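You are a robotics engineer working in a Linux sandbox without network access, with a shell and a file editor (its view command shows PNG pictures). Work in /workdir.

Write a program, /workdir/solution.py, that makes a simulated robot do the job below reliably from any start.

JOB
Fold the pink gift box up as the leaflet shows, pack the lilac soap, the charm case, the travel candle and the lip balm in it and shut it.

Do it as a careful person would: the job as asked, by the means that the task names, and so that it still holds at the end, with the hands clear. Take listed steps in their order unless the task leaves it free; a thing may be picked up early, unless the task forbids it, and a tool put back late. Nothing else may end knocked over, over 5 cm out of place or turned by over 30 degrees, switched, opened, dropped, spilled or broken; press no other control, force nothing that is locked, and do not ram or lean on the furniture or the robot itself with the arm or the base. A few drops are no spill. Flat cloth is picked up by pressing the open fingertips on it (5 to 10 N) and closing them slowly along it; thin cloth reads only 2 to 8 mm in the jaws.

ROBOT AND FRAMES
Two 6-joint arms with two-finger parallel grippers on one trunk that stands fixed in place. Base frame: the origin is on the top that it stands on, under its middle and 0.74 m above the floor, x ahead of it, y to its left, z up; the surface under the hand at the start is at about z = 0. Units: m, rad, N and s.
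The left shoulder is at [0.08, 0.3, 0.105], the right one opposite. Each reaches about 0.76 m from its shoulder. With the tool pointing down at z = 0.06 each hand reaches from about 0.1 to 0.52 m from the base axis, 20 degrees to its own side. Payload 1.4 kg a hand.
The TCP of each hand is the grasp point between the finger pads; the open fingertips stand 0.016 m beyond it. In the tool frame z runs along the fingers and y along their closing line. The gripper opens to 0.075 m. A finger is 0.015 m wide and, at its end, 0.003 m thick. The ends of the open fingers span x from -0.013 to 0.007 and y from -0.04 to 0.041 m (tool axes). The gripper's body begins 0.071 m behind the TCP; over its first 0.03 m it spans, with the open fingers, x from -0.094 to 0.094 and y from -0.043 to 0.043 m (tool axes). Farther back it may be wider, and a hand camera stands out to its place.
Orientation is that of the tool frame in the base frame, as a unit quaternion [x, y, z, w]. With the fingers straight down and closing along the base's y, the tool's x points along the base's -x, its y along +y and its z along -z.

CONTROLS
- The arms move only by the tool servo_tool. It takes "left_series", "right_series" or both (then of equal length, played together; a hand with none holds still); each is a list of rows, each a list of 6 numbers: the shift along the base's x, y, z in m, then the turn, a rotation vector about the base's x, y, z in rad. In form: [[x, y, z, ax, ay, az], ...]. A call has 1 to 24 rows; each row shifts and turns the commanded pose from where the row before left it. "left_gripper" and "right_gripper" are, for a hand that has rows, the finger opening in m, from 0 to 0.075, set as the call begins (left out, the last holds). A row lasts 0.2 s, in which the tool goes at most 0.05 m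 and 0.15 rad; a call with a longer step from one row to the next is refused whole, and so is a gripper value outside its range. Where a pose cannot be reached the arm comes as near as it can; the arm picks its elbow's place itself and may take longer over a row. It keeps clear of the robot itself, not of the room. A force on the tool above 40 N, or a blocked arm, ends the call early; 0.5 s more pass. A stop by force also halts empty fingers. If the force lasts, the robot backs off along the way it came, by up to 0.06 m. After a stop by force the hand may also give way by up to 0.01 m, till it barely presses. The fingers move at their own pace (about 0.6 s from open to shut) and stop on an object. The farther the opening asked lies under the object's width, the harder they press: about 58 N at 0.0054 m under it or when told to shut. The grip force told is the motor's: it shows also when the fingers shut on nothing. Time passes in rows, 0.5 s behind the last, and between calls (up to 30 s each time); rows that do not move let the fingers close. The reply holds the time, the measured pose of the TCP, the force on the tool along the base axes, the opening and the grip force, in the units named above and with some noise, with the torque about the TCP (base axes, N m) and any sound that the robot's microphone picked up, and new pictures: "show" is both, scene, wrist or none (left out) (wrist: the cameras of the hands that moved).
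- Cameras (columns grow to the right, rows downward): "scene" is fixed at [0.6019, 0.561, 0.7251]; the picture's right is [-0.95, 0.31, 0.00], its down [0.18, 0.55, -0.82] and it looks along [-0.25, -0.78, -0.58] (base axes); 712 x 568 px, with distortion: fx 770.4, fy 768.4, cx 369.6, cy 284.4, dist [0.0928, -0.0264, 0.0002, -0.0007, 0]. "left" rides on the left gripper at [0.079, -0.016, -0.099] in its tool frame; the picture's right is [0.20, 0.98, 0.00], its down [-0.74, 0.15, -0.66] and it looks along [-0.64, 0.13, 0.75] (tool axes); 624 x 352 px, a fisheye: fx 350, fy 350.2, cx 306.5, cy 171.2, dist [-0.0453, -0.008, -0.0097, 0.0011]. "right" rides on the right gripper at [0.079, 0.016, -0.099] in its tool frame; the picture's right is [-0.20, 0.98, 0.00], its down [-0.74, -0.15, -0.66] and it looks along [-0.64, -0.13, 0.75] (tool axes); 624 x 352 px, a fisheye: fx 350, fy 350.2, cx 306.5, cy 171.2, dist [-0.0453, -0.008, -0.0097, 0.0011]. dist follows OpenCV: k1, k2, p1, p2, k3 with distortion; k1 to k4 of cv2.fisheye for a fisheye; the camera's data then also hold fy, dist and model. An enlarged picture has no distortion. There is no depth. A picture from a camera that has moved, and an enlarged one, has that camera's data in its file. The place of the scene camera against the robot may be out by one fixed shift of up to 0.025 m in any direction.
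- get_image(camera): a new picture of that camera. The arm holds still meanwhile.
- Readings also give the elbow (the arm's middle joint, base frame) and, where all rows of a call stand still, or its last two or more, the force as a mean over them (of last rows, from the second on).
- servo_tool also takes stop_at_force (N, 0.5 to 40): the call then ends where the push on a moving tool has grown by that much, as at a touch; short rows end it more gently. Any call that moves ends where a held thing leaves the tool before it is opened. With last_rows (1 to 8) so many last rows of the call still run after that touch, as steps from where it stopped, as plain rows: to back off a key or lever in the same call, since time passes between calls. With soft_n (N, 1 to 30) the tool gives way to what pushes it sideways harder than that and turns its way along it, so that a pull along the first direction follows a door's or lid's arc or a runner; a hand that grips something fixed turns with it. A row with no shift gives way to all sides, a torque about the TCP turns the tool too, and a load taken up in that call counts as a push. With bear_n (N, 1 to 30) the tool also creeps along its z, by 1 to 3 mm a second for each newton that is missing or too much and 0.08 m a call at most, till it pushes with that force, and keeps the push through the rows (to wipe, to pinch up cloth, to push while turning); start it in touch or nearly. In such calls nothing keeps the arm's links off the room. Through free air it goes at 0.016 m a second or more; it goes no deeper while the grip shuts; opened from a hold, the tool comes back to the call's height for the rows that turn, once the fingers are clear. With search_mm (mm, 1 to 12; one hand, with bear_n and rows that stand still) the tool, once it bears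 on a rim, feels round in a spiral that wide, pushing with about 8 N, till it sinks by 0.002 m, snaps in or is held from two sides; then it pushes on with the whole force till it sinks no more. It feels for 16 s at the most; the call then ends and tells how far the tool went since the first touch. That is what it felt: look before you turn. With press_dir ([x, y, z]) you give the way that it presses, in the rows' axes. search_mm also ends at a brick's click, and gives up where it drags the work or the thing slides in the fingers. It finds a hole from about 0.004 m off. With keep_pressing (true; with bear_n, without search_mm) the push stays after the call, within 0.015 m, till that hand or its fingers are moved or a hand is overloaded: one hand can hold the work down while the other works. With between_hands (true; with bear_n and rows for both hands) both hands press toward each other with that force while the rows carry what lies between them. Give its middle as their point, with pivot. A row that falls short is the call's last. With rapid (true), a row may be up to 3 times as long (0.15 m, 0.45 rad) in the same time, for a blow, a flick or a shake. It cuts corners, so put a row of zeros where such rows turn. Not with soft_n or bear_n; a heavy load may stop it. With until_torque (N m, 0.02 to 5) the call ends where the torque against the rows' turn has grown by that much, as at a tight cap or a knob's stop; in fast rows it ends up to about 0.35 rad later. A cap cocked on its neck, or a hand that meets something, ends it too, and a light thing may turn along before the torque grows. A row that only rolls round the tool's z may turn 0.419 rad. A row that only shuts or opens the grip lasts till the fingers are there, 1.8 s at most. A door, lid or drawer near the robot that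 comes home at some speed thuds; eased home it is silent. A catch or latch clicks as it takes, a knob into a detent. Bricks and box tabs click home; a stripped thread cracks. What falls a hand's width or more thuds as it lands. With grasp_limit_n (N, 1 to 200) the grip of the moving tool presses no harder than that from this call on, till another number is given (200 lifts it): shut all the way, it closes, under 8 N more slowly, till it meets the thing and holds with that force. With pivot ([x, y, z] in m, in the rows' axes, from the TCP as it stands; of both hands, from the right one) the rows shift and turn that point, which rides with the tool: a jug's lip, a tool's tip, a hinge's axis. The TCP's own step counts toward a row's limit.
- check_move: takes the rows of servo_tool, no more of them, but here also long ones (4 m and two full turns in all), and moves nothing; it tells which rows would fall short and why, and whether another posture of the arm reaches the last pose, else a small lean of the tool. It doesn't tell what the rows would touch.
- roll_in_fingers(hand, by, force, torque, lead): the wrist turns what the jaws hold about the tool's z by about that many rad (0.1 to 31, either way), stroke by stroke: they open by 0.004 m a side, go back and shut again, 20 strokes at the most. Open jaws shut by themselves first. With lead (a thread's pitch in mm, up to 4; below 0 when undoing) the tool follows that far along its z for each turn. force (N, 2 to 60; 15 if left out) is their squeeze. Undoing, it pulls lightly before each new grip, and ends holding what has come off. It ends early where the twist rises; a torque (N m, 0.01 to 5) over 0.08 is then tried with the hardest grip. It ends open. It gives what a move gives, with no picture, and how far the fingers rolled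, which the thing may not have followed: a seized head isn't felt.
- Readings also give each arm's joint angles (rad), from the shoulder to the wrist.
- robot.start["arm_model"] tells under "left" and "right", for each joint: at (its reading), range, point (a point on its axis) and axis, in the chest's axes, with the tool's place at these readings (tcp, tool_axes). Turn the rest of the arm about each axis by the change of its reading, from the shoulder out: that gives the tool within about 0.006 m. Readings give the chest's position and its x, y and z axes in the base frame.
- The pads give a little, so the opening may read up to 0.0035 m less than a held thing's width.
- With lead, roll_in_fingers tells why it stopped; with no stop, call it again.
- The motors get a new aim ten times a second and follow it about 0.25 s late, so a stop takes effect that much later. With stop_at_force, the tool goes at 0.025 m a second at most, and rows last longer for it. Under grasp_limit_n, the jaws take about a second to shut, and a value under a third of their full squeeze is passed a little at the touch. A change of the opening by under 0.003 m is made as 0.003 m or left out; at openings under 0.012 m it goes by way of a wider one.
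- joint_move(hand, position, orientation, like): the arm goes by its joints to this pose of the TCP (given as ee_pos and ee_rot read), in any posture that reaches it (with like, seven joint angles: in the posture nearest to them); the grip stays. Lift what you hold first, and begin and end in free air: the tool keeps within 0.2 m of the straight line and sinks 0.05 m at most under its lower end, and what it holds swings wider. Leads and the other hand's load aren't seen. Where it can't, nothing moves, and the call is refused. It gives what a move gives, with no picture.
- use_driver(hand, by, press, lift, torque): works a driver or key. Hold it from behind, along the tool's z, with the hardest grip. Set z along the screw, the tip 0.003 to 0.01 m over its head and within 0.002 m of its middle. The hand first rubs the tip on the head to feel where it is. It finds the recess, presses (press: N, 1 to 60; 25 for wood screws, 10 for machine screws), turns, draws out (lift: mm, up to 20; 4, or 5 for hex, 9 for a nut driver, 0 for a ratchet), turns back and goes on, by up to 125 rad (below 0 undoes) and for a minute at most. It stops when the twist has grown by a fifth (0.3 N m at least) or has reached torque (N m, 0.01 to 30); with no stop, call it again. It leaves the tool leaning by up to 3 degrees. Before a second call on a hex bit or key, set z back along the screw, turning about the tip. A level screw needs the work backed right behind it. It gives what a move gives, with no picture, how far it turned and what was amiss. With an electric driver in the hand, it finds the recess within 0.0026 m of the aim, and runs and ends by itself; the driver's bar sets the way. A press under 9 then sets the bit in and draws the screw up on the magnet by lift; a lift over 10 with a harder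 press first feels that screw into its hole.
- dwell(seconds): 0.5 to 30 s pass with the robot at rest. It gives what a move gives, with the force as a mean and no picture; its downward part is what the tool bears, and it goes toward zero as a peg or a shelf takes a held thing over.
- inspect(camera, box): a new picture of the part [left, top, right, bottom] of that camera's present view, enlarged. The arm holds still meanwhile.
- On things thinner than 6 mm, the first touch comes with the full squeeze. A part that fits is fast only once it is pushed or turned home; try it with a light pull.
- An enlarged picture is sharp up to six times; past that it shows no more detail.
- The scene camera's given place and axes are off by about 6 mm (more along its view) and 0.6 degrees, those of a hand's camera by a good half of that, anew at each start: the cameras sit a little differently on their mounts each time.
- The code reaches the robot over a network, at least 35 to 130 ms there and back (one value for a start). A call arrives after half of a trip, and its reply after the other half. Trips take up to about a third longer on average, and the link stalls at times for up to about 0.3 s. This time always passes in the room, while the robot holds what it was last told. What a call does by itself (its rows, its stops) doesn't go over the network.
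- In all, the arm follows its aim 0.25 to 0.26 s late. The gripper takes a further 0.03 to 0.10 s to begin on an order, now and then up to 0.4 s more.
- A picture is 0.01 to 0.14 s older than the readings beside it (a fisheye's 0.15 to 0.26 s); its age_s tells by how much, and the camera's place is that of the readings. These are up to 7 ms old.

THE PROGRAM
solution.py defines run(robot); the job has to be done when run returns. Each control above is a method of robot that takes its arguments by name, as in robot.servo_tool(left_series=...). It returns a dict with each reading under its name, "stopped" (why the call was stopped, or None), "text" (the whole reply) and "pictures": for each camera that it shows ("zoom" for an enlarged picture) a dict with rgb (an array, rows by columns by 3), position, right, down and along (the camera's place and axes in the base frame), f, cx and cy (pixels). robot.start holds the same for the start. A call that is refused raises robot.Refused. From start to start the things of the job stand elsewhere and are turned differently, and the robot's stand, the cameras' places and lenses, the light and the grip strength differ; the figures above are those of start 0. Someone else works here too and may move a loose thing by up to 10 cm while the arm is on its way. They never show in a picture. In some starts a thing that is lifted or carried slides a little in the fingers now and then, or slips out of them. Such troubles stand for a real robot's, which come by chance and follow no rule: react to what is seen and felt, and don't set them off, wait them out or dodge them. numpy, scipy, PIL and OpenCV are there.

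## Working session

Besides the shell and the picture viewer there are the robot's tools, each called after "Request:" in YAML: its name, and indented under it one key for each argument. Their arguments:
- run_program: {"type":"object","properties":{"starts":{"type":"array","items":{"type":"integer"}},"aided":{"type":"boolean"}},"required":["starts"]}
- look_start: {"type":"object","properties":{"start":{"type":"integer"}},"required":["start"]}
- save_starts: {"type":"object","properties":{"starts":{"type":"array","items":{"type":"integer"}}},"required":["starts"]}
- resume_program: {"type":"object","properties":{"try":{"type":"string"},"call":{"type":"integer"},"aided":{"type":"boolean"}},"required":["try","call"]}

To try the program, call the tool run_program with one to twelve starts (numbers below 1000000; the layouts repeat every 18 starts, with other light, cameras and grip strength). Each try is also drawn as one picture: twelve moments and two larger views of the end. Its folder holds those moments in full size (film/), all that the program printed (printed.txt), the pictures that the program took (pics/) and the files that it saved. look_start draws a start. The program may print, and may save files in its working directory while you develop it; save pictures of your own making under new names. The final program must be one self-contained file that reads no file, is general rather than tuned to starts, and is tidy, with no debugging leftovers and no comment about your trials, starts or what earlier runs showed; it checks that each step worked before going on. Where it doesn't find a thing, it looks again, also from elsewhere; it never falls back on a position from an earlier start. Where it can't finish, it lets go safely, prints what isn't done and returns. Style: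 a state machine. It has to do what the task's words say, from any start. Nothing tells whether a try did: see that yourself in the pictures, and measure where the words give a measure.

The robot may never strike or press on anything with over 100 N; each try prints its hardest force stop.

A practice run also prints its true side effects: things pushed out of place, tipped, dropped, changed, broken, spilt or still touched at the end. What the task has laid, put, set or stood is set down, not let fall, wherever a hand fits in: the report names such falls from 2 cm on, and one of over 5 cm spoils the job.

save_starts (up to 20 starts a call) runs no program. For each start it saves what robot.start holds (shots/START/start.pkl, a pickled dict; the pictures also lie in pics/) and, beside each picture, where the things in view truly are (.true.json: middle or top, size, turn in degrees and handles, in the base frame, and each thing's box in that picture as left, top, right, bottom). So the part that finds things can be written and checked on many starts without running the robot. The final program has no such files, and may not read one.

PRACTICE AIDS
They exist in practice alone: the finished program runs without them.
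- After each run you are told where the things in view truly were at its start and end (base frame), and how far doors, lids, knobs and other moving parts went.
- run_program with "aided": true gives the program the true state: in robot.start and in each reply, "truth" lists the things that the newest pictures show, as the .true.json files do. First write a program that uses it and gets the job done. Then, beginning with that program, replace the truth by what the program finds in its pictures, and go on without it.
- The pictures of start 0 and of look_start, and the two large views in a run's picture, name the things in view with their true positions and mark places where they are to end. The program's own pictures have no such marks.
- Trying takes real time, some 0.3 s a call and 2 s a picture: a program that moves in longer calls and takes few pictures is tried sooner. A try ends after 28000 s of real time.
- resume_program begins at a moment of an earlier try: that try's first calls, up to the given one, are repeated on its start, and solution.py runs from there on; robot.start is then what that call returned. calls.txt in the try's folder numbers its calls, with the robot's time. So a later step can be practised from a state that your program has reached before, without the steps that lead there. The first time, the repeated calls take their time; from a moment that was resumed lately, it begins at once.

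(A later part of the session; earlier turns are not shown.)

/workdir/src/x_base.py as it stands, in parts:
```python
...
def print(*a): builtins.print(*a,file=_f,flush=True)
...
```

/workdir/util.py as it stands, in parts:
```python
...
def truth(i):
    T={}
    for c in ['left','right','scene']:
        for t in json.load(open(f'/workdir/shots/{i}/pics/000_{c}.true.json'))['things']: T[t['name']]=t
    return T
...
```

```bash
cd /workdir && cat src/x_base.py dev.py util.py mk out show.py
```

```text
import numpy as np, cv2, pickle
from scipy.spatial.transform import Rotation as Rot
np.set_printoptions(precision=4,suppress=True,linewidth=170)
SIDE={'left':1.0,'right':-1.0}
LIM=np.array([[-2.58,2.58],[-1.536,2.059],[0.035,3.054],[-1.536,1.536],[-1.536,1.536],[-2.059,2.059]])
def rx(a): return Rot.from_rotvec([a,0,0]).as_matrix()
def ry(a): return Rot.from_rotvec([0,a,0]).as_matrix()
def rz(a): return Rot.from_rotvec([0,0,a]).as_matrix()
def wrap(a): return (a+np.pi)%(2*np.pi)-np.pi
def unit(v):
    v=np.asarray(v,float); return v/np.linalg.norm(v)
def V(*a): return np.array(a,float)
rad=np.radians; deg=np.degrees
DOWN=np.diag([-1.,1,-1])
R0=np.array([[0,0,1],[0,1,0],[-1,0,0.]])
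def ik(hand,p,R):
    w=p-0.044*R[:,0]-0.1663*R[:,2]-V(0.06,0.3*SIDE[hand],0.105)
    q1=np.arctan2(w[1],w[0]); M=rz(-q1)@R@R0.T
    yaw=np.arcsin(np.clip(M[1,0],-1,1)); pit=np.arctan2(-M[2,0],M[0,0]); roll=np.arctan2(-M[1,2],M[1,1])
    if pit<-1.5: pit+=2*np.pi
    r=np.hypot(w[0],w[1])-0.02-0.074*np.cos(pit); z=w[2]+0.074*np.sin(pit)
    a,b=0.264,np.hypot(0.245,0.06); d=np.hypot(r,z)
    e=np.arccos(np.clip((d*d-a*a-b*b)/(2*a*b),-1,1))
    q2=np.arctan2(r,z)-np.arctan2(b*np.sin(e),a+b*np.cos(e))
    q3=e+np.arctan2(0.06,0.245)
    q4=pit-(q2+q3-np.pi/2)
    q=V(q1,q2,q3,q4,yaw,roll)
    m=min(np.min(q-LIM[:,0]),np.min(LIM[:,1]-q),(a+b-0.005-d)*5)
    return q,m
def fk(hand,q):
    R=rz(q[0]); p=V(0.06,0.3*SIDE[hand],0.105)+R@V(0.02,0,0); P=[p]
    R=R@ry(q[1]); p=p+R@V(0,0,0.264); P.append(p)
    R=R@ry(q[2]-np.pi/2); p=p+R@V(0.245,0,0.06); P.append(p)
    R=R@ry(q[3]); p=p+R@V(0.074,0,0); P.append(p)
    R=R@rz(q[4])@rx(q[5]); p=p+R@V(0.1663,0,-0.044)
    return p,R@R0,P
def myq(hand,j):
    s=-SIDE[hand]
    return V(s*j[0],j[1],j[3],j[4],-s*(j[5]-np.pi/2),s*j[6])
def frame(z,x):
    z=unit(z); x=unit(np.asarray(x,float)-z*(z@x)); return np.stack([x,np.cross(z,x),z],1)
class Bot:
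    def __init__(s,robot):
        s.r=robot; s.last=robot.start; s.n=0; s.log=[]; s.T={}
        if 'left_ee_pos' not in s.last: s.last=robot.dwell(seconds=0.5); s.n+=1
        s.cmd={h:s.pose(h) for h in SIDE}; s.upd(s.last)
    def upd(s,r):
        for t in r.get('truth') or []: s.T[t['name'].replace('pink gift box ','')]=t
    def pose(s,h): return np.array(s.last[h+'_ee_pos']),Rot.from_quat(s.last[h+'_ee_rot']).as_matrix()
    def force(s,h): return np.array(s.last[h+'_wrist_force'])
    def call(s,name,**k):
        r=getattr(s.r,name)(**k); s.n+=1; s.upd(r)
        if 'left_ee_pos' in r: s.last=r
        s.log.append((s.n,name,k,{a:b for a,b in r.items() if a!='pictures'},dict(s.cmd)))
        if r.get('stopped'): print('  !! stopped',s.n,r['stopped'])
        if name in('servo_tool','dwell','joint_move'):
            for l in r['text'].split('\n'):
                if not any(w in l[:22] for w in ('clock','ee_pos','ee_rot','wrist_force','moment','grip_width','grasp_force','joint angles','elbow:','chest','joints allow','mean force','stops so far','stopped in')): print('  >>',s.n,l)
        return r
    def save(s): pickle.dump(s.log,open('log.pkl','wb'))
    def pic(s,c): return s.call('get_image',camera=c)['pictures'][c]
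    def zoom(s,c,box): return s.call('inspect',camera=c,box=[int(x) for x in box])['pictures']['zoom']
    def zoomat(s,P,half):
        p=s.scene; d=np.asarray(P)-p['position']; z=d@p['along']
        u=p['f']*(d@p['right'])/z+p['cx']; v=p['f']*(d@p['down'])/z+p['cy']; w=half*p['f']/z
        return s.zoom('scene',[max(0,u-w),max(0,v-w*.8),min(712,u+w),min(568,v+w*.8)])
    def path(s,step=0.03,turn=0.14,grip=None,tail=0,kw={},**ways):
        """ways: hand -> list of (p,R) (equal length)"""
        cur={h:s.cmd[h] for h in ways}; rows={h:[] for h in ways}
        for i in range(len(next(iter(ways.values())))):
            d={}
            for h in ways:
                p,R=ways[h][i]; R=cur[h][1] if R is None else R; p=np.asarray(p,float)
                d[h]=np.r_[p-cur[h][0],Rot.from_matrix(R@cur[h][1].T).as_rotvec()]; cur[h]=(p,R)
            n=max(1,int(np.ceil(max(max(np.linalg.norm(v[:3])/step,np.linalg.norm(v[3:])/turn) for v in d.values()))))
            for h in ways: rows[h]+=[(d[h]/n).tolist()]*n
        for h in ways: rows[h]+=[[0.]*6]*tail
        N=len(rows[h]); s.cmd.update(cur)
        for i in range(0,N,24):
            k={h+'_series':rows[h][i:i+24] for h in ways}
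            if grip and i==0: k.update({h+'_gripper':g for h,g in grip.items()})
            r=s.call('servo_tool',**k,**kw)
            if r['stopped'] or 'out of reach' in r['text']:
                for h in ways: s.cmd[h]=s.pose(h)
                break
        return r
    def go(s,h,p,R=None,grip=None,**k):
        return s.path(grip=None if grip is None else {h:grip},**{h:[(p,R)]},**k)
    def rep(s,h,tag=''):
        p,R=s.pose(h)
        print(s.n,tag,h,'pos',p,'err',((p-s.cmd[h][0])*1e3).round(1),deg(Rot.from_matrix(R@s.cmd[h][1].T).as_rotvec()).round(1),'F',s.force(h),'w',s.last[h+'_grip_width'])
    def angles(s):
        b=s.T.get('pink gift box')
        print('   box',b and (b['centre'],b['yaw'],b['tilt']),{''.join(w[0] for w in n.split()):t['now'] for n,t in s.T.items() if 'now' in t and abs(t['now'])>0.4})
import builtins
_f=open('out.txt','w')
def print(*a): builtins.print(*a,file=_f,flush=True)
def touch(b,h,f=2.5,n=16,d=0.003):
    for i in range(n):
        z=b.pose(h)[0][2]; b.go(h,b.cmd[h][0]-V(0,0,d))
        if b.force(h)[2]>f and z-b.pose(h)[0][2]<0.6*d: break
    return b.pose(h)[0][2]
KP=V(80,80,80,10,10,10)
def jac(h,q):
    p,R,_=fk(h,q); J=np.zeros((6,6))
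    for i in range(6):
        d=np.zeros(6); d[i]=1e-6; p2,R2,_=fk(h,q+d); J[:3,i]=(p2-p)/1e-6; J[3:,i]=Rot.from_matrix(R2@R.T).as_rotvec()/1e-6
    return J
def push(h,pose,F):
    q=ik(h,*pose)[0]; return fk(h,q+jac(h,q)[:3].T@np.asarray(F,float)/KP)[:2]
def settle(b,h,p,R,tol=0.0015,n=3):
    for i in range(n):
        e=p-b.pose(h)[0]
        if np.linalg.norm(e)<tol: break
        b.go(h,b.cmd[h][0]+e)
def box(b): return V(*b.T['pink gift box']['centre'][:2],0),rz(rad(b.T['pink gift box']['yaw']-90))
def jmove(b,grip=None,tail=0,**Q):
    q0={h:ik(h,*b.cmd[h])[0] for h in Q}
    n=max(1,int(np.ceil(max(np.abs(Q[h]-q0[h]).sum() for h in Q)/0.25)))
    return b.path(step=0.048,grip=grip,tail=tail,**{h:[fk(h,q0[h]+(Q[h]-q0[h])*t)[:2] for t in np.linspace(0,1,n+1)[1:]] for h in Q})
def mir(h,q): s=SIDE[h]; return V(*q)*V(s,1,1,1,s,s)
import glob,json,pickle,sys,copy
for f in ('a_geom','b_box','c_view'): exec(open(f'/workdir/src/{f}.py').read())
from util import loadpic
np.set_printoptions(precision=4,suppress=True,linewidth=190)
NAMES={'front wall':'front','wall top':'top','inner wall':'inner','back wall':'back','lid':'lid','lid flap':'tuck'}
for a,t in (('right','+'),('left','-')): NAMES.update({a+' side':'side'+t,a+' front ear':'front ear'+t,a+' back ear':'back ear'+t,a+' lid wing':'wing'+t})
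def truebox(things):
    T={t['name'].replace('pink gift box ',''):t for t in things}; t=T['pink gift box']
    yaw=t['yaw']-90; c=np.array(t['centre']); c[2]=max(0.0015,c[2]-0.0005)
    A=[];B=[]
    for n,uv in (('front wall',(66.7,0)),('back wall',(-66.6,0)),('right side',(0,91.5)),('left side',(0,-91.5))):
        if n in T: A.append(complex(*uv)); B.append(complex(*T[n]['pivot'][:2]))
    if len(A)>=3: A=np.array(A);B=np.array(B); yaw=deg(np.angle(np.sum((B-B.mean())*np.conj(A-A.mean()))))
    return Box(c,about(Z,yaw),{NAMES[n]:x['now'] for n,x in T.items() if n in NAMES})
def draw(view,box,match=None,s=2):
    im=cv2.resize(np.ascontiguousarray(np.asarray(view.lens['rgb'])[:,:,::-1]),None,fx=s,fy=s,interpolation=cv2.INTER_CUBIC)
    for n,(A,sh) in box.frames().items():
        o=PANELS[n].outline; P=np.concatenate([np.linspace(a,b,25) for a,b in zip(o,np.roll(o,-1,0))])@A.T+sh
        P=P+A[:,2]*CARD/2*np.sign((view.eye-sh)@A[:,2])
        for p in view.project(P)[~box.hides(view.eye,P)]: cv2.circle(im,(int((p[0]+.5)*s),int((p[1]+.5)*s)),1,(255,255,0),-1)
    if match is not None:
        for p in match[3]: cv2.circle(im,(int((p[0]+.5)*s),int((p[1]+.5)*s)),1,(0,0,255),-1)
    return im
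def sheet(ims,cols,W=None,f='/workdir/tmp/a.png'):
    W=W or ims[0].shape[1]; ims=[cv2.resize(a,(W,a.shape[0]*W//a.shape[1]),interpolation=cv2.INTER_AREA) for a in ims]; H=max(len(a) for a in ims)
    ims=[np.pad(a,((0,H-len(a)+2),(0,2),(0,0))) for a in ims]
    while len(ims)%cols: ims.append(ims[0]*0)
    cv2.imwrite(f,np.vstack([np.hstack(ims[k:k+cols]) for k in range(0,len(ims),cols)]))
import json,pickle,numpy as np,cv2
def load(i): return pickle.load(open(f'/workdir/shots/{i}/start.pkl','rb'))
def truth(i):
    T={}
    for c in ['left','right','scene']:
        for t in json.load(open(f'/workdir/shots/{i}/pics/000_{c}.true.json'))['things']: T[t['name']]=t
    return T
def loadpic(path):
    p=json.load(open(path+'.json')); p['rgb']=cv2.imread(path+'.png')[:,:,::-1].copy()
    for k in ('position','right','down','along'): p[k]=np.array(p[k])
    return p
def proj(p,P):
    P=np.asarray(P,float); d=P-p['position']
    x=d@p['right']; y=d@p['down']; z=d@p['along']
    m=p.get('model')
    if m=='fisheye':
        r=np.hypot(x,y)+1e-12; th=np.arctan2(r,z); k=p['dist']; t2=th*th
        td=th*(1+t2*(k[0]+t2*(k[1]+t2*(k[2]+t2*k[3])))); td=np.where(th>1.3,9,td); x=x/r*td; y=y/r*td
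    else:
        z=np.maximum(z,1e-3); x=x/z;y=y/z
        if m=='radial':
            k1,k2,p1,p2,k3=p['dist']; r2=np.minimum(x*x+y*y,1.2); s=1+r2*(k1+r2*(k2+r2*k3))
            x,y=x*s+2*p1*x*y+p2*(r2+2*x*x),y*s+p1*(r2+2*y*y)+2*p2*x*y
    return np.stack([p['f']*x+p['cx'],p.get('fy',p['f'])*y+p['cy']],-1)
def boxframe(T):
    c=np.array(T['pink gift box']['centre'][:2]); a=np.array(T['pink gift box inner wall']['centre'][:2])-np.array(T['pink gift box back wall']['centre'][:2])
    return c,np.arctan2(a[1],a[0])
def topview(p,x0,x1,y0,y1,res,z=0,c=(0,0),yaw=0):
    xs=np.arange(x1,x0,-res); ys=np.arange(y1,y0,-res)
    X,Y=np.meshgrid(xs,ys,indexing='ij')
    P=np.stack([c[0]+X*np.cos(yaw)-Y*np.sin(yaw),c[1]+X*np.sin(yaw)+Y*np.cos(yaw),X*0+z],-1)
    uv=proj(p,P).astype(np.float32)
    return cv2.remap(np.ascontiguousarray(p['rgb'][:,:,::-1]),uv[...,0],uv[...,1],cv2.INTER_LINEAR)
#!/bin/bash
cat "$@" > /workdir/solution.py; python3 -m py_compile /workdir/solution.py
#!/bin/bash
cat $(ls -d /workdir/runs/*|tail -1)/out.txt | cut -c1-${1:-150}
import sys,glob,cv2,numpy as np
# show.py run [cols] [width] [sel...]
r=sorted(glob.glob('/workdir/runs/*'))[-1] if sys.argv[1]=='.' else sorted(glob.glob(f'/workdir/runs/{sys.argv[1]}*'))[-1]
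cols=int(sys.argv[2]); W=int(sys.argv[3])
f=[x for x in sorted(glob.glob(r+'/pics/*.png'),key=lambda s:int(s.split('/')[-1].split('_')[0])) if '/000_' not in x]
if len(sys.argv)>5: f=[x for x in f if sys.argv[5] in x]
if len(sys.argv)>4:
    s=eval('np.s_['+sys.argv[4]+']'); f=[f[i] for i in s] if isinstance(s,tuple) else f[s]
z=[]
H=max(int(W*cv2.imread(x).shape[0]/cv2.imread(x).shape[1]) for x in f)
for x in f:
    a=cv2.imread(x); a=cv2.resize(a,(W,int(W*a.shape[0]/a.shape[1])),interpolation=cv2.INTER_AREA); a=(255*(a/255.)**0.8).astype(np.uint8)
    o=np.zeros((H,W,3),np.uint8); o[:len(a)]=a; cv2.putText(o,x.split('/')[-1][:-4],(4,16),0,0.55,(0,255,255),1); o[:,-1]=255; o[-1]=255; z.append(o)
while len(z)%cols: z.append(z[0]*0)
cv2.imwrite('/workdir/tmp/a.png',np.vstack([np.hstack(z[k:k+cols]) for k in range(0,len(z),cols)])); print(r,len(f))
```

View /workdir/start0/pics/000_scene.png

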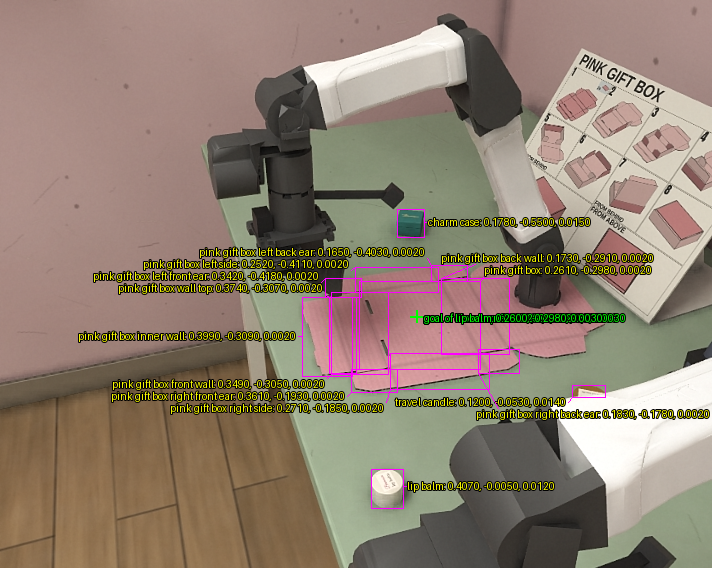

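```bash
cd /workdir && cat exp/e12.py exp/e13.py exp/e14.py; cat tmp/t3.py tmp/t5.py; ls runs; python3 -c "
from util import *
T=truth(15)
for n,t in T.items(): print(t)
"
```

```text
def run(robot):
    b=Bot(robot); b.scene=b.pic('scene'); b.angles()
    c,Y=box(b); h='left'; g=0.03
    def P(u,v,z,tilt,lean=0):
        R=Y@rx(rad(-tilt))@DOWN@ry(rad(-lean))
        return (c+Y@V(u,v,z),R)
    u=0.02; e=0.1347
    b.path(**{k:[(b.pose(k)[0]+V(-0.06,0,0.05),None)] for k in SIDE})
    b.path(right=[(V(0.3,-0.3,0.15),DOWN)],left=[P(u,e+0.03,0.03,65,25)],step=0.045,grip={h:g}); b.pic(h)
    b.path(left=[P(u,e+0.025,0.008,65,25)],step=0.015); settle(b,h,*P(u,e+0.025,0.008,65,25)); b.pic(h)
    b.go(h,b.cmd[h][0]-Y@V(0,0.039,0),step=0.015); b.rep(h); b.angles(); b.pic(h)
    b.path(left=[P(u,e-0.014,0.04,70,25)],grip={h:0},step=0.01); b.rep(h); b.angles(); b.pic(h)
    c=V(0.25,0.1,0); Y=rz(rad(-10))
    def A(th,z=0.0,lean=25):
        return c+Y@V(u,0.0915+0.03*np.cos(rad(th)),z+0.03*np.sin(rad(th))),Y@rx(rad(th-90))@DOWN@ry(rad(-lean))
    b.go(h,*A(25,0.02)); b.rep(h); b.angles()
    for th in (45,70,90,110,130):
        b.path(left=[A(t,-0.002) for t in range(max(30,th-50),th+1,5)[::-2][::-1]],grip={h:0}); b.rep(h,th); b.angles()
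        if b.T['right side']['now']<10: break
        b.path(left=[A(t,0.004) for t in range(th,max(29,th-41),-10)],grip={h:0.04}); b.angles()
        a=b.T['right side']['now']; c,Y=box(b)
        if th<130:
            b.go(h,*A(max(30,a),0.002))
            b.go(h,b.cmd[h][0],grip=0)
    b.pic(h)
    b.call('dwell',seconds=3); b.angles()
    b.call('dwell',seconds=10); b.angles()
    b.zoomat(c+V(0,0.05,0.02),0.15)
    b.save()
def run(robot):
    b=Bot(robot); b.scene=b.pic('scene'); h='left'; u=0.02
    c=V(0.25,0.1,0); Y=rz(rad(-10))
    def A(th,z=0.0,lean=25,r=0.048):
        return c+Y@V(u,0.0915+r*np.cos(rad(th)),z+r*np.sin(rad(th))),Y@rx(rad(th-90))@DOWN@ry(rad(-lean))
    b.cmd[h]=A(25,0.02,r=0.03); cur=25
    a=lambda: b.T['right side']['now']
    for th,hold in ((45,0),(45,8),(70,0),(90,0),(90,0),(90,8),(110,0),(130,0),(145,0),(145,8)):
        r=b.path(left=[A(t,-0.003) for t in np.linspace(cur,th,int((th-cur)/8)+2)],tail=2); a1=a(); m=(Y.T@r['left_moment'])[0]; f=Y.T@r['left_mean force']
        if r['stopped']: break
        if hold: r=b.call('dwell',seconds=hold); print('   after hold',a(),(Y.T@r['left_moment'])[0],Y.T@r['left_mean force'])
        cur=max(18,th*0.45-8)
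        r=b.path(left=[A(t,z) for t,z in zip(np.linspace(th,cur,int((th-cur)/8)+2),np.linspace(0,0.035,int((th-cur)/8)+2))])
        print(th,hold,'folded',a1,'M',round(m,2),'F',f,'free',a(),'tilt',b.T['pink gift box']['tilt'],b.last['clock'])
    b.call('dwell',seconds=5); b.angles()
    b.call('dwell',seconds=15); b.angles()
    b.save()
def run(robot):
    b=Bot(robot); b.scene=b.pic('scene'); h='left'; b.angles(); b.rep(h)
    p,R=b.pose(h)
    b.path(left=[(p,R),(p,R),(p-R[:,2]*0.05,R)],grip={h:0.075}); b.angles()
    b.call('dwell',seconds=2); b.angles()
    c,Y=box(b)
    RR=rz(rad(60))@ry(rad(-15))@DOWN
    hold=(c+Y@V(-0.04,-0.05,0.022),RR)
    b.path(left=[(c+Y@V(0.09,0.14,0.12),Y@DOWN)],right=[(hold[0]+V(0,0,0.04),RR)],step=0.045,grip={h:0.03})
    b.go('right',*push('right',hold,V(0,0,-12)),step=0.015); b.rep('right'); b.angles()
    c,Y=box(b)
    def E(ph,r=0.032,hh=0.04):
        S=Y@rx(rad(b.T['right side']['now']))   # side frame: y up the wall, z inward normal
        M=S@ry(rad(-ph))
        return c+Y@V(0.0632,0.0915,0.0015)+M@V(r,hh,0), frame(-M[:,1],-M[:,0])
    a=lambda: b.T['right front ear']['now']
    b.path(left=[E(0,hh=0.08),E(0)]); settle(b,h,*E(0)); b.pic(h)
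    for th in (45,90,120):
        p0=[E(t) for t in np.linspace(a(),th,int((th-a())/8)+2)]
        print([round(float(ik(h,*x)[1]),2) for x in p0[::3]])
        b.go(h,*p0[0],grip=0)
        b.path(left=p0); a1=a(); b.rep(h); b.angles()
        back=[E(t) for t in np.linspace(th,th*0.45,int(th/16)+2)]
        b.path(left=back,grip={h:0.05}); print(th,a1,a()); c,Y=box(b)
        b.go(h,*E(a()))
    b.go(h,b.cmd[h][0]+V(0,0,0.07)); b.angles()
    b.call('dwell',seconds=10); b.angles()
    b.zoomat(c+V(0,0.05,0.02),0.15)
    b.save()
import sys; sys.path.insert(0,'/workdir')
exec(open('/workdir/dev.py').read())
def fit(view,box0):
    x=np.zeros(6); sig=vec(.02,.02,.02,.1,.1,.1); piv=view.eye
    mk=lambda x: Box(piv+turn(x[3:])@(box0.position-piv)+x[:3],turn(x[3:])@box0.axes,box0.angles)
    for reach in (40,30,20,12,8,5,3,3):
        m=view.match_rim(mk(x),reach); e=view.rim_error(mk(x),m)
        J=np.array([(view.rim_error(mk(x+d*1e-4),m)-e)/1e-4 for d in np.eye(6)]).T; dx=np.zeros(6)
        for it in range(6):
            w=1/(1+((e+J@dx)/(reach/5))**2)
            dx=np.linalg.solve(J.T@(J*w[:,None])+np.diag(sig**-2),-J.T@(w*e)-x/sig**2)
        x+=dx
    return mk(x),m,e+J@dx
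D={};ims=[]
for st in (21,33,34):
    r=f'/workdir/runs/022_start{st}'; log=pickle.load(open(r+'/log.pkl','rb'))
    tb=truebox(json.load(open(f'/workdir/shots/{st%18}/pics/000_scene.true.json'))['things'])
    files=[f[:-4] for f in sorted(glob.glob(r+'/pics/*.png')) if '/000_' not in f]; k=0; D[st]=[]
    for n,name,kw,rep,cmd in log:
        if 'left_ee_pos' in rep: last=rep
        if name!='get_image': continue
        h=kw['camera']; v=View(loadpic(files[k])); k+=1
        if h=='scene': continue
        b,m,e=fit(v,tb)
        if len(e)<90: continue
        p=np.array(last[h+'_ee_pos']); R=Rotation.from_quat(last[h+'_ee_rot']).as_matrix(); q=inverse(h,p,R)[0]
        dR=tb.axes@b.axes.T; pt=dR@(p-b.position)+tb.position
        print(st,h[0],len(e),round(float(np.median(abs(e))),2),'q',q.round(1),'dp',((pt-p)*1e3).round(1),'dR',deg(rotvec(dR)).round(1),'tool',deg(R.T@rotvec(dR)).round(1),(R.T@(pt-p)*1e3).round(1))
        D[st].append((h,files[k-1],p,R,q,b.position,b.axes,m,tb.position,tb.axes))
        if st==34: ims.append(draw(v,b,m))
pickle.dump(D,open('/workdir/tmp/D.pkl','wb')); sheet(ims[2:14:3],2,800)
import sys; sys.path.insert(0,'/workdir')
exec(open('/workdir/dev.py').read())
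obs=pickle.load(open('/workdir/tmp/obs.pkl','rb'))
def grav(h,q):
    p,R,J=forward(h,q); t=np.zeros(6)
    c=R@vec(-0.035,0,-0.11); t+=(J[:3].T+np.cross(J[3:].T,c))@vec(0,0,-9)
    a=q[1]; e=q[1]+q[2]-np.pi/2; fx=0.245*np.cos(e)+0.06*np.sin(e); wx=0.06*np.cos(e+q[3])
    t[3]+=4*wx; t[2]+=4*(fx+wx)+4.5*fx+10*fx*.5; t[1]+=4*(fx+wx)+4.5*fx+5*fx+(18.5+7)*0.264*np.sin(a)
    return t
keys=sorted({o[:2] for o in obs})
def solve(use):
    A=[];y=[];raw=[]
    for st,h,q,d,W,R in obs:
        p,_,J=forward(h,q); row=np.zeros((6,len(keys)*24+6)); k=keys.index((st,h))*24
        row[:,k:k+6]=J*0.03
        cam=R@vec(.079,0,-.099); M=np.zeros((6,6)); M[:3,:3]=R*0.002; M[3:,3:]=R*0.004; M[:3,3:]=np.cross(R.T,-cam).T*0.004
        row[:,k+6:k+12]=M*('c' in use)
        B=np.zeros((6,6)); B[:3,:3]=np.eye(3)*0.002; B[3:,3:]=np.eye(3)*0.005; B[:3,3:]=np.cross(np.eye(3),p-shoulder(h)).T*0.005
        row[:,k+12:k+18]=B*('b' in use)
        row[:,k+18:k+24]=J*np.tanh(grav(h,q)/vec(1,.5,.5,.1,.1,.05))*0.005*('s' in use)
        row[:,-6:]=J*grav(h,q)*vec(.01,.01,.01,.05,.05,.05)*('g' in use)
        A.append(W@row); y.append(W@d); raw.append((row,d))
    A=np.vstack(A); y=np.concatenate(y); x=np.linalg.solve(A.T@A+np.eye(A.shape[1]),A.T@y)
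    r=np.array([d-row@x for row,d in raw]); print(use,'chi2',((y-A@x)**2).sum().round(),'prior',(x@x).round(),'n',len(y),'rms',(r[:,:3].std(0)*1e3).round(1),deg(r[:,3:].std(0)).round(2),'sag',x[-6:]*vec(.01,.01,.01,.05,.05,.05))
    return x
for u in ('','c','g','cb','cs','cgb','cgs','cg'): x=solve(u)
for i,k in enumerate(keys): print(k,deg(x[i*24:i*24+6]*0.03).round(2),(x[i*24+6:i*24+9]*2).round(1),deg(x[i*24+9:i*24+12]*.004).round(2))
002_start12
003_start5
004_start15
005_start15
006_start15
007_start15
008_start15
009_start15
010_start15
011_start15
012_start15
013_start15
014_start15
015_start15
016_start15
017_start15
018_start15
019_start15
020_start15
021_start15
022_start21
022_start33
022_start34
{'name': 'pink gift box', 'centre': [0.198, 0.074, 0.002], 'size': [0.183, 0.133, 0.003], 'yaw': 91.0, 'tilt': 0, 'foot_top_z': [0.0, 0.003], 'box': [226, 279, 390, 412]}
{'name': 'lilac soap', 'centre': [0.235, -0.197, 0.013], 'size': [0.048, 0.072, 0.026], 'yaw': -100.0, 'tilt': 0, 'foot_top_z': [0.0, 0.026]}
{'name': 'pink gift box inside', 'top': [0.197, 0.074, 0.003], 'size': [0.156, 0.096], 'yaw': 91.0}
{'name': 'charm case', 'centre': [0.198, -0.108, 0.015], 'size': [0.042, 0.042, 0.03], 'yaw': -169.0, 'tilt': 0, 'foot_top_z': [0.0, 0.03], 'box': [183, 403, 237, 456]}
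{'name': 'travel candle', 'centre': [0.369, 0.265, 0.014], 'size': [0.044, 0.044, 0.028], 'yaw': 104.0, 'tilt': 0, 'foot_top_z': [0.0, 0.028], 'box': [478, 286, 512, 322]}
{'name': 'lip balm', 'centre': [0.21, 0.448, 0.012], 'size': [0.036, 0.036, 0.024], 'yaw': -155.0, 'tilt': 0, 'foot_top_z': [0.0, 0.024], 'box': [453, 181, 476, 207]}
{'name': 'pink gift box right front ear', 'centre': [0.286, 0.189, 0.002], 'handles': [[0.307, 0.186, 0.002]], 'moves': 'turns', 'axis': [0.02, -1.0, 0.0], 'pivot': [0.259, 0.19, 0.002], 'now': -0.0, 'shut_open': [90.0, 0.0], 'box': [389, 299, 434, 334]}
{'name': 'pink gift box inner wall', 'centre': [0.336, 0.078, 0.002], 'handles': [[0.349, 0.078, 0.002]], 'moves': 'turns', 'axis': [0.02, -1.0, 0.0], 'pivot': [0.315, 0.077, 0.002], 'now': 0.0, 'shut_open': [90.0, 0.0], 'box': [341, 336, 445, 445]}
{'name': 'pink gift box right side', 'centre': [0.196, 0.187, 0.002], 'moves': 'turns', 'axis': [1.0, 0.02, 0.0], 'pivot': [0.196, 0.166, 0.002], 'now': 0.0, 'shut_open': [90.0, 0.0], 'box': [315, 263, 406, 317]}
{'name': 'pink gift box wall top', 'centre': [0.311, 0.077, 0.002], 'moves': 'turns', 'axis': [0.02, -1.0, 0.0], 'pivot': [0.308, 0.077, 0.002], 'now': -0.0, 'shut_open': [90.0, 0.0], 'box': [337, 333, 420, 430]}
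{'name': 'pink gift box front wall', 'centre': [0.287, 0.076, 0.002], 'moves': 'turns', 'axis': [0.02, -1.0, 0.0], 'pivot': [0.265, 0.076, 0.002], 'now': -0.0, 'shut_open': [90.0, 0.0], 'box': [307, 319, 418, 430]}
{'name': 'pink gift box left front ear', 'centre': [0.291, -0.036, 0.002], 'handles': [[0.312, -0.027, 0.002]], 'moves': 'turns', 'axis': [0.02, -1.0, 0.0], 'pivot': [0.264, -0.038, 0.002], 'now': -0.0, 'shut_open': [90.0, 0.0], 'box': [284, 411, 340, 451]}
{'name': 'pink gift box right back ear', 'centre': [0.108, 0.185, 0.002], 'handles': [[0.09, 0.18, 0.002]], 'moves': 'turns', 'axis': [-0.02, 1.0, 0.0], 'pivot': [0.132, 0.186, 0.002], 'now': 0.0, 'shut_open': [90.0, 0.0], 'box': [290, 254, 333, 279]}
{'name': 'pink gift box left side', 'centre': [0.201, -0.039, 0.002], 'moves': 'turns', 'axis': [-1.0, -0.02, 0.0], 'pivot': [0.201, -0.017, 0.002], 'now': 0.0, 'shut_open': [90.0, 0.0], 'box': [204, 363, 306, 436]}
{'name': 'pink gift box back wall', 'centre': [0.11, 0.072, 0.002], 'moves': 'turns', 'axis': [-0.02, 1.0, 0.0], 'pivot': [0.132, 0.073, 0.002], 'now': -0.0, 'shut_open': [90.0, 0.0], 'box': [202, 267, 314, 363]}
{'name': 'pink gift box left back ear', 'centre': [0.113, -0.041, 0.002], 'handles': [[0.095, -0.032, 0.002]], 'moves': 'turns', 'axis': [-0.02, 1.0, 0.0], 'pivot': [0.138, -0.041, 0.002], 'now': 0.0, 'shut_open': [90.0, 0.0], 'box': [183, 348, 226, 384]}
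```

```bash
cd /workdir && ls runs/002_start12/pics runs/003_start5/pics runs/021_start15/pics runs/021_start15; ls pics; cat runs/021_start15/out.txt | cut -c1-200 | tail -20
```

```text
runs/002_start12/pics:
000_left.json
000_left.png
000_right.json
000_right.png
000_scene.json
000_scene.png
001_zoom.json
001_zoom.png
002_zoom.json
002_zoom.png
003_zoom.json
003_zoom.png
004_zoom.json
004_zoom.png
005_zoom.json
005_zoom.png
006_zoom.json
006_zoom.png
007_zoom.json
007_zoom.png
008_zoom.json
008_zoom.png
009_zoom.json
009_zoom.png
010_zoom.json
010_zoom.png
011_zoom.json
011_zoom.png
012_zoom.json
012_zoom.png

runs/003_start5/pics:
000_left.json
000_left.png
000_right.json
000_right.png
000_scene.json
000_scene.png
001_zoom.json
001_zoom.png
002_zoom.json
002_zoom.png
003_zoom.json
003_zoom.png
004_zoom.json
004_zoom.png
005_zoom.json
005_zoom.png
006_zoom.json
006_zoom.png
007_zoom.json
007_zoom.png
008_zoom.json
008_zoom.png
009_zoom.json
009_zoom.png
010_zoom.json
010_zoom.png

runs/021_start15:
calls.txt
film
film.png
log.pkl
out.txt
pics
printed.txt
solution.py

runs/021_start15/pics:
067_scene.json
067_scene.png
075_left.json
075_left.png
095_zoom.json
095_zoom.png
   box ([0.244, 0.108, 0.011], 78.0, 5) {'rs': 131.5, 'rfe': -3.1, 'fw': 2.4, 'wt': 1.6, 'rbe': 1.2, 'iw': 1.1, 'bw': -1.0, 'ls': 1.2, 'lfe': 2.6}
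1  left pos [0.2835 0.1585 0.0362] err [0. 0. 0.] [0. 0. 0.] F [-1.3  1.   0.9] w 0.0021
   box ([0.242, 0.096, 0.002], 77.0, 0) {'rs': 67.4, 'rfe': -1.2, 'fw': 1.0, 'wt': 1.3, 'rbe': 1.2, 'iw': 1.1, 'ls': 1.2, 'lfe': 1.2, 'lbe': 1.0}
   box ([0.242, 0.096, 0.002], 77.0, 0) {'rs': 67.4, 'rfe': -1.2, 'fw': 1.0, 'wt': 1.3, 'rbe': 1.2, 'iw': 1.1, 'ls': 1.2, 'lfe': 1.2, 'lbe': 1.0}
5  right pos [0.1836 0.0429 0.0235] err [ 0.2  9.1 29.7] [ 3.1 -1.1 -0.4] F [-0.2 -1.4 15.4] w 0.0
   box ([0.242, 0.096, 0.002], 77.0, 0) {'rs': 67.4, 'rfe': -1.2, 'fw': 1.0, 'wt': 1.3, 'rbe': 1.2, 'iw': 1.1, 'ls': 1.2, 'lfe': 1.2, 'lbe': 1.0, 'llw': 1.1}
[0.52, 0.52, 0.54]
10  left pos [0.343  0.1577 0.0496] err [-2.  -2.8  2.5] [-0.3  0.2  1. ] F [ 0.5 -1.1  4.8] w 0.0021
   box ([0.243, 0.096, 0.002], 76.0, 0) {'rs': 66.0, 'rfe': 47.3, 'fw': 0.9, 'wt': 1.3, 'rbe': 1.2, 'iw': 1.1, 'ls': 1.2, 'lfe': 1.2, 'lbe': 1.0, 'llw': 1.1}
45 47.3 20.4
[0.51, 0.52, 0.55, 0.57]
14  left pos [0.3202 0.1588 0.0547] err [-3.1  1.9  3.6] [-0.5  0.1  1.5] F [-0.5 -0.7  4.2] w 0.0021
   box ([0.244, 0.097, 0.002], 76.0, 0) {'rs': 63.6, 'rfe': 92.2, 'fw': 0.9, 'wt': 1.2, 'rbe': 1.2, 'iw': 1.1, 'ls': 1.1, 'lfe': 1.2, 'lbe': 1.0, 'llw': 1.1}
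90 92.2 44.3
[0.52, 0.54, 0.57, 0.26]
18  left pos [0.3156 0.1688 0.0492] err [ 5.7  2.7 -0.2] [-0.3 -1.7  0.9] F [ 0.1  0.4 -1.1] w 0.0021
   box ([0.247, 0.096, 0.002], 74.0, 0) {'rs': 62.1, 'rfe': 121.9, 'fw': 0.9, 'wt': 1.2, 'rbe': 1.1, 'iw': 1.1, 'ls': 1.1, 'lfe': 1.2, 'lbe': 1.0, 'llw': 1.1}
120 121.9 60.2
   box ([0.247, 0.096, 0.002], 74.0, 0) {'rs': 62.1, 'rfe': 60.1, 'fw': 0.9, 'wt': 1.2, 'rbe': 1.1, 'iw': 1.1, 'ls': 1.1, 'lfe': 1.1, 'lbe': 1.0, 'llw': 1.0}
   box ([0.247, 0.096, 0.002], 74.0, 0) {'rs': 62.1, 'rfe': 60.1, 'fw': 0.9, 'wt': 1.2, 'rbe': 1.1, 'iw': 1.1, 'ls': 1.1, 'lfe': 1.1, 'lbe': 1.0, 'llw': 1.0}
```

View /workdir/tmp/b.png

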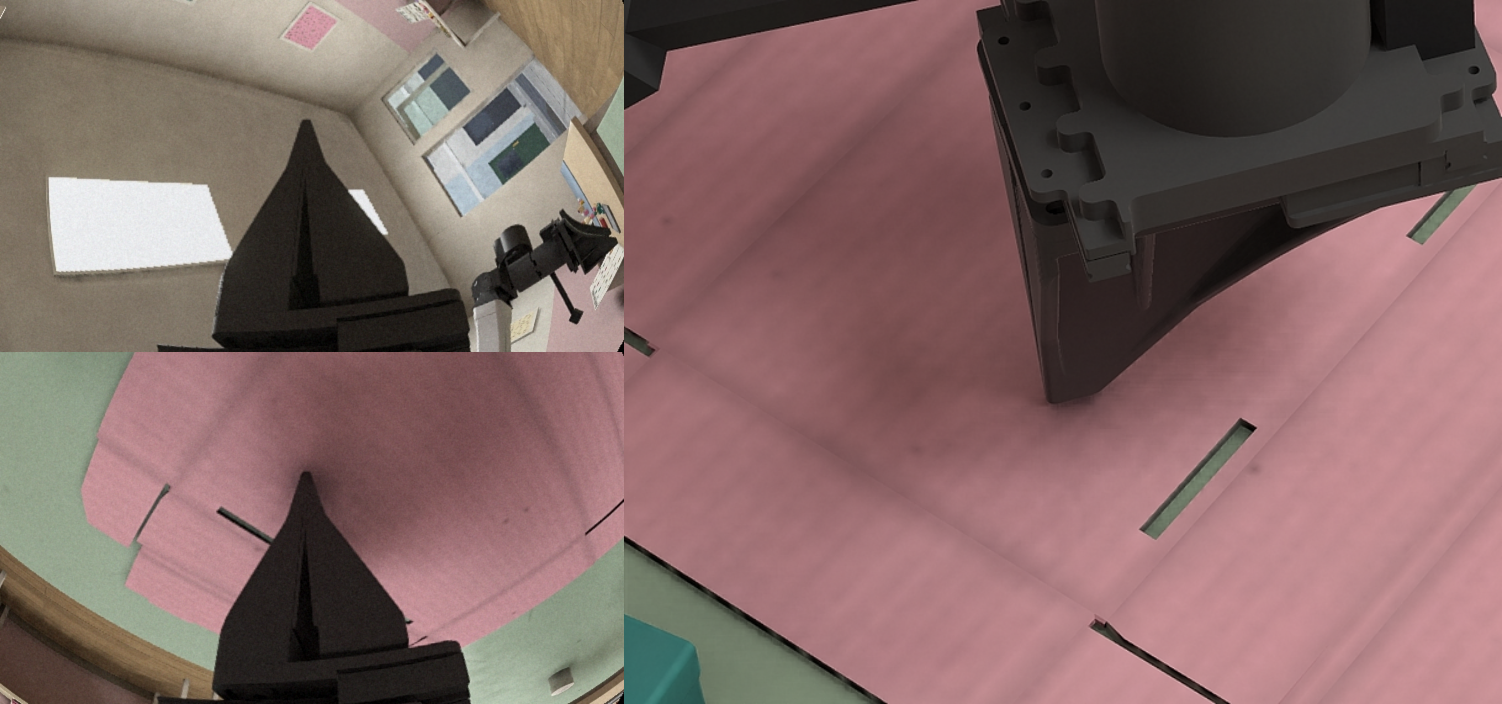

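```bash
cd /workdir && python3 show.py 002 4 400
```

```text
/workdir/runs/002_start12 12
```

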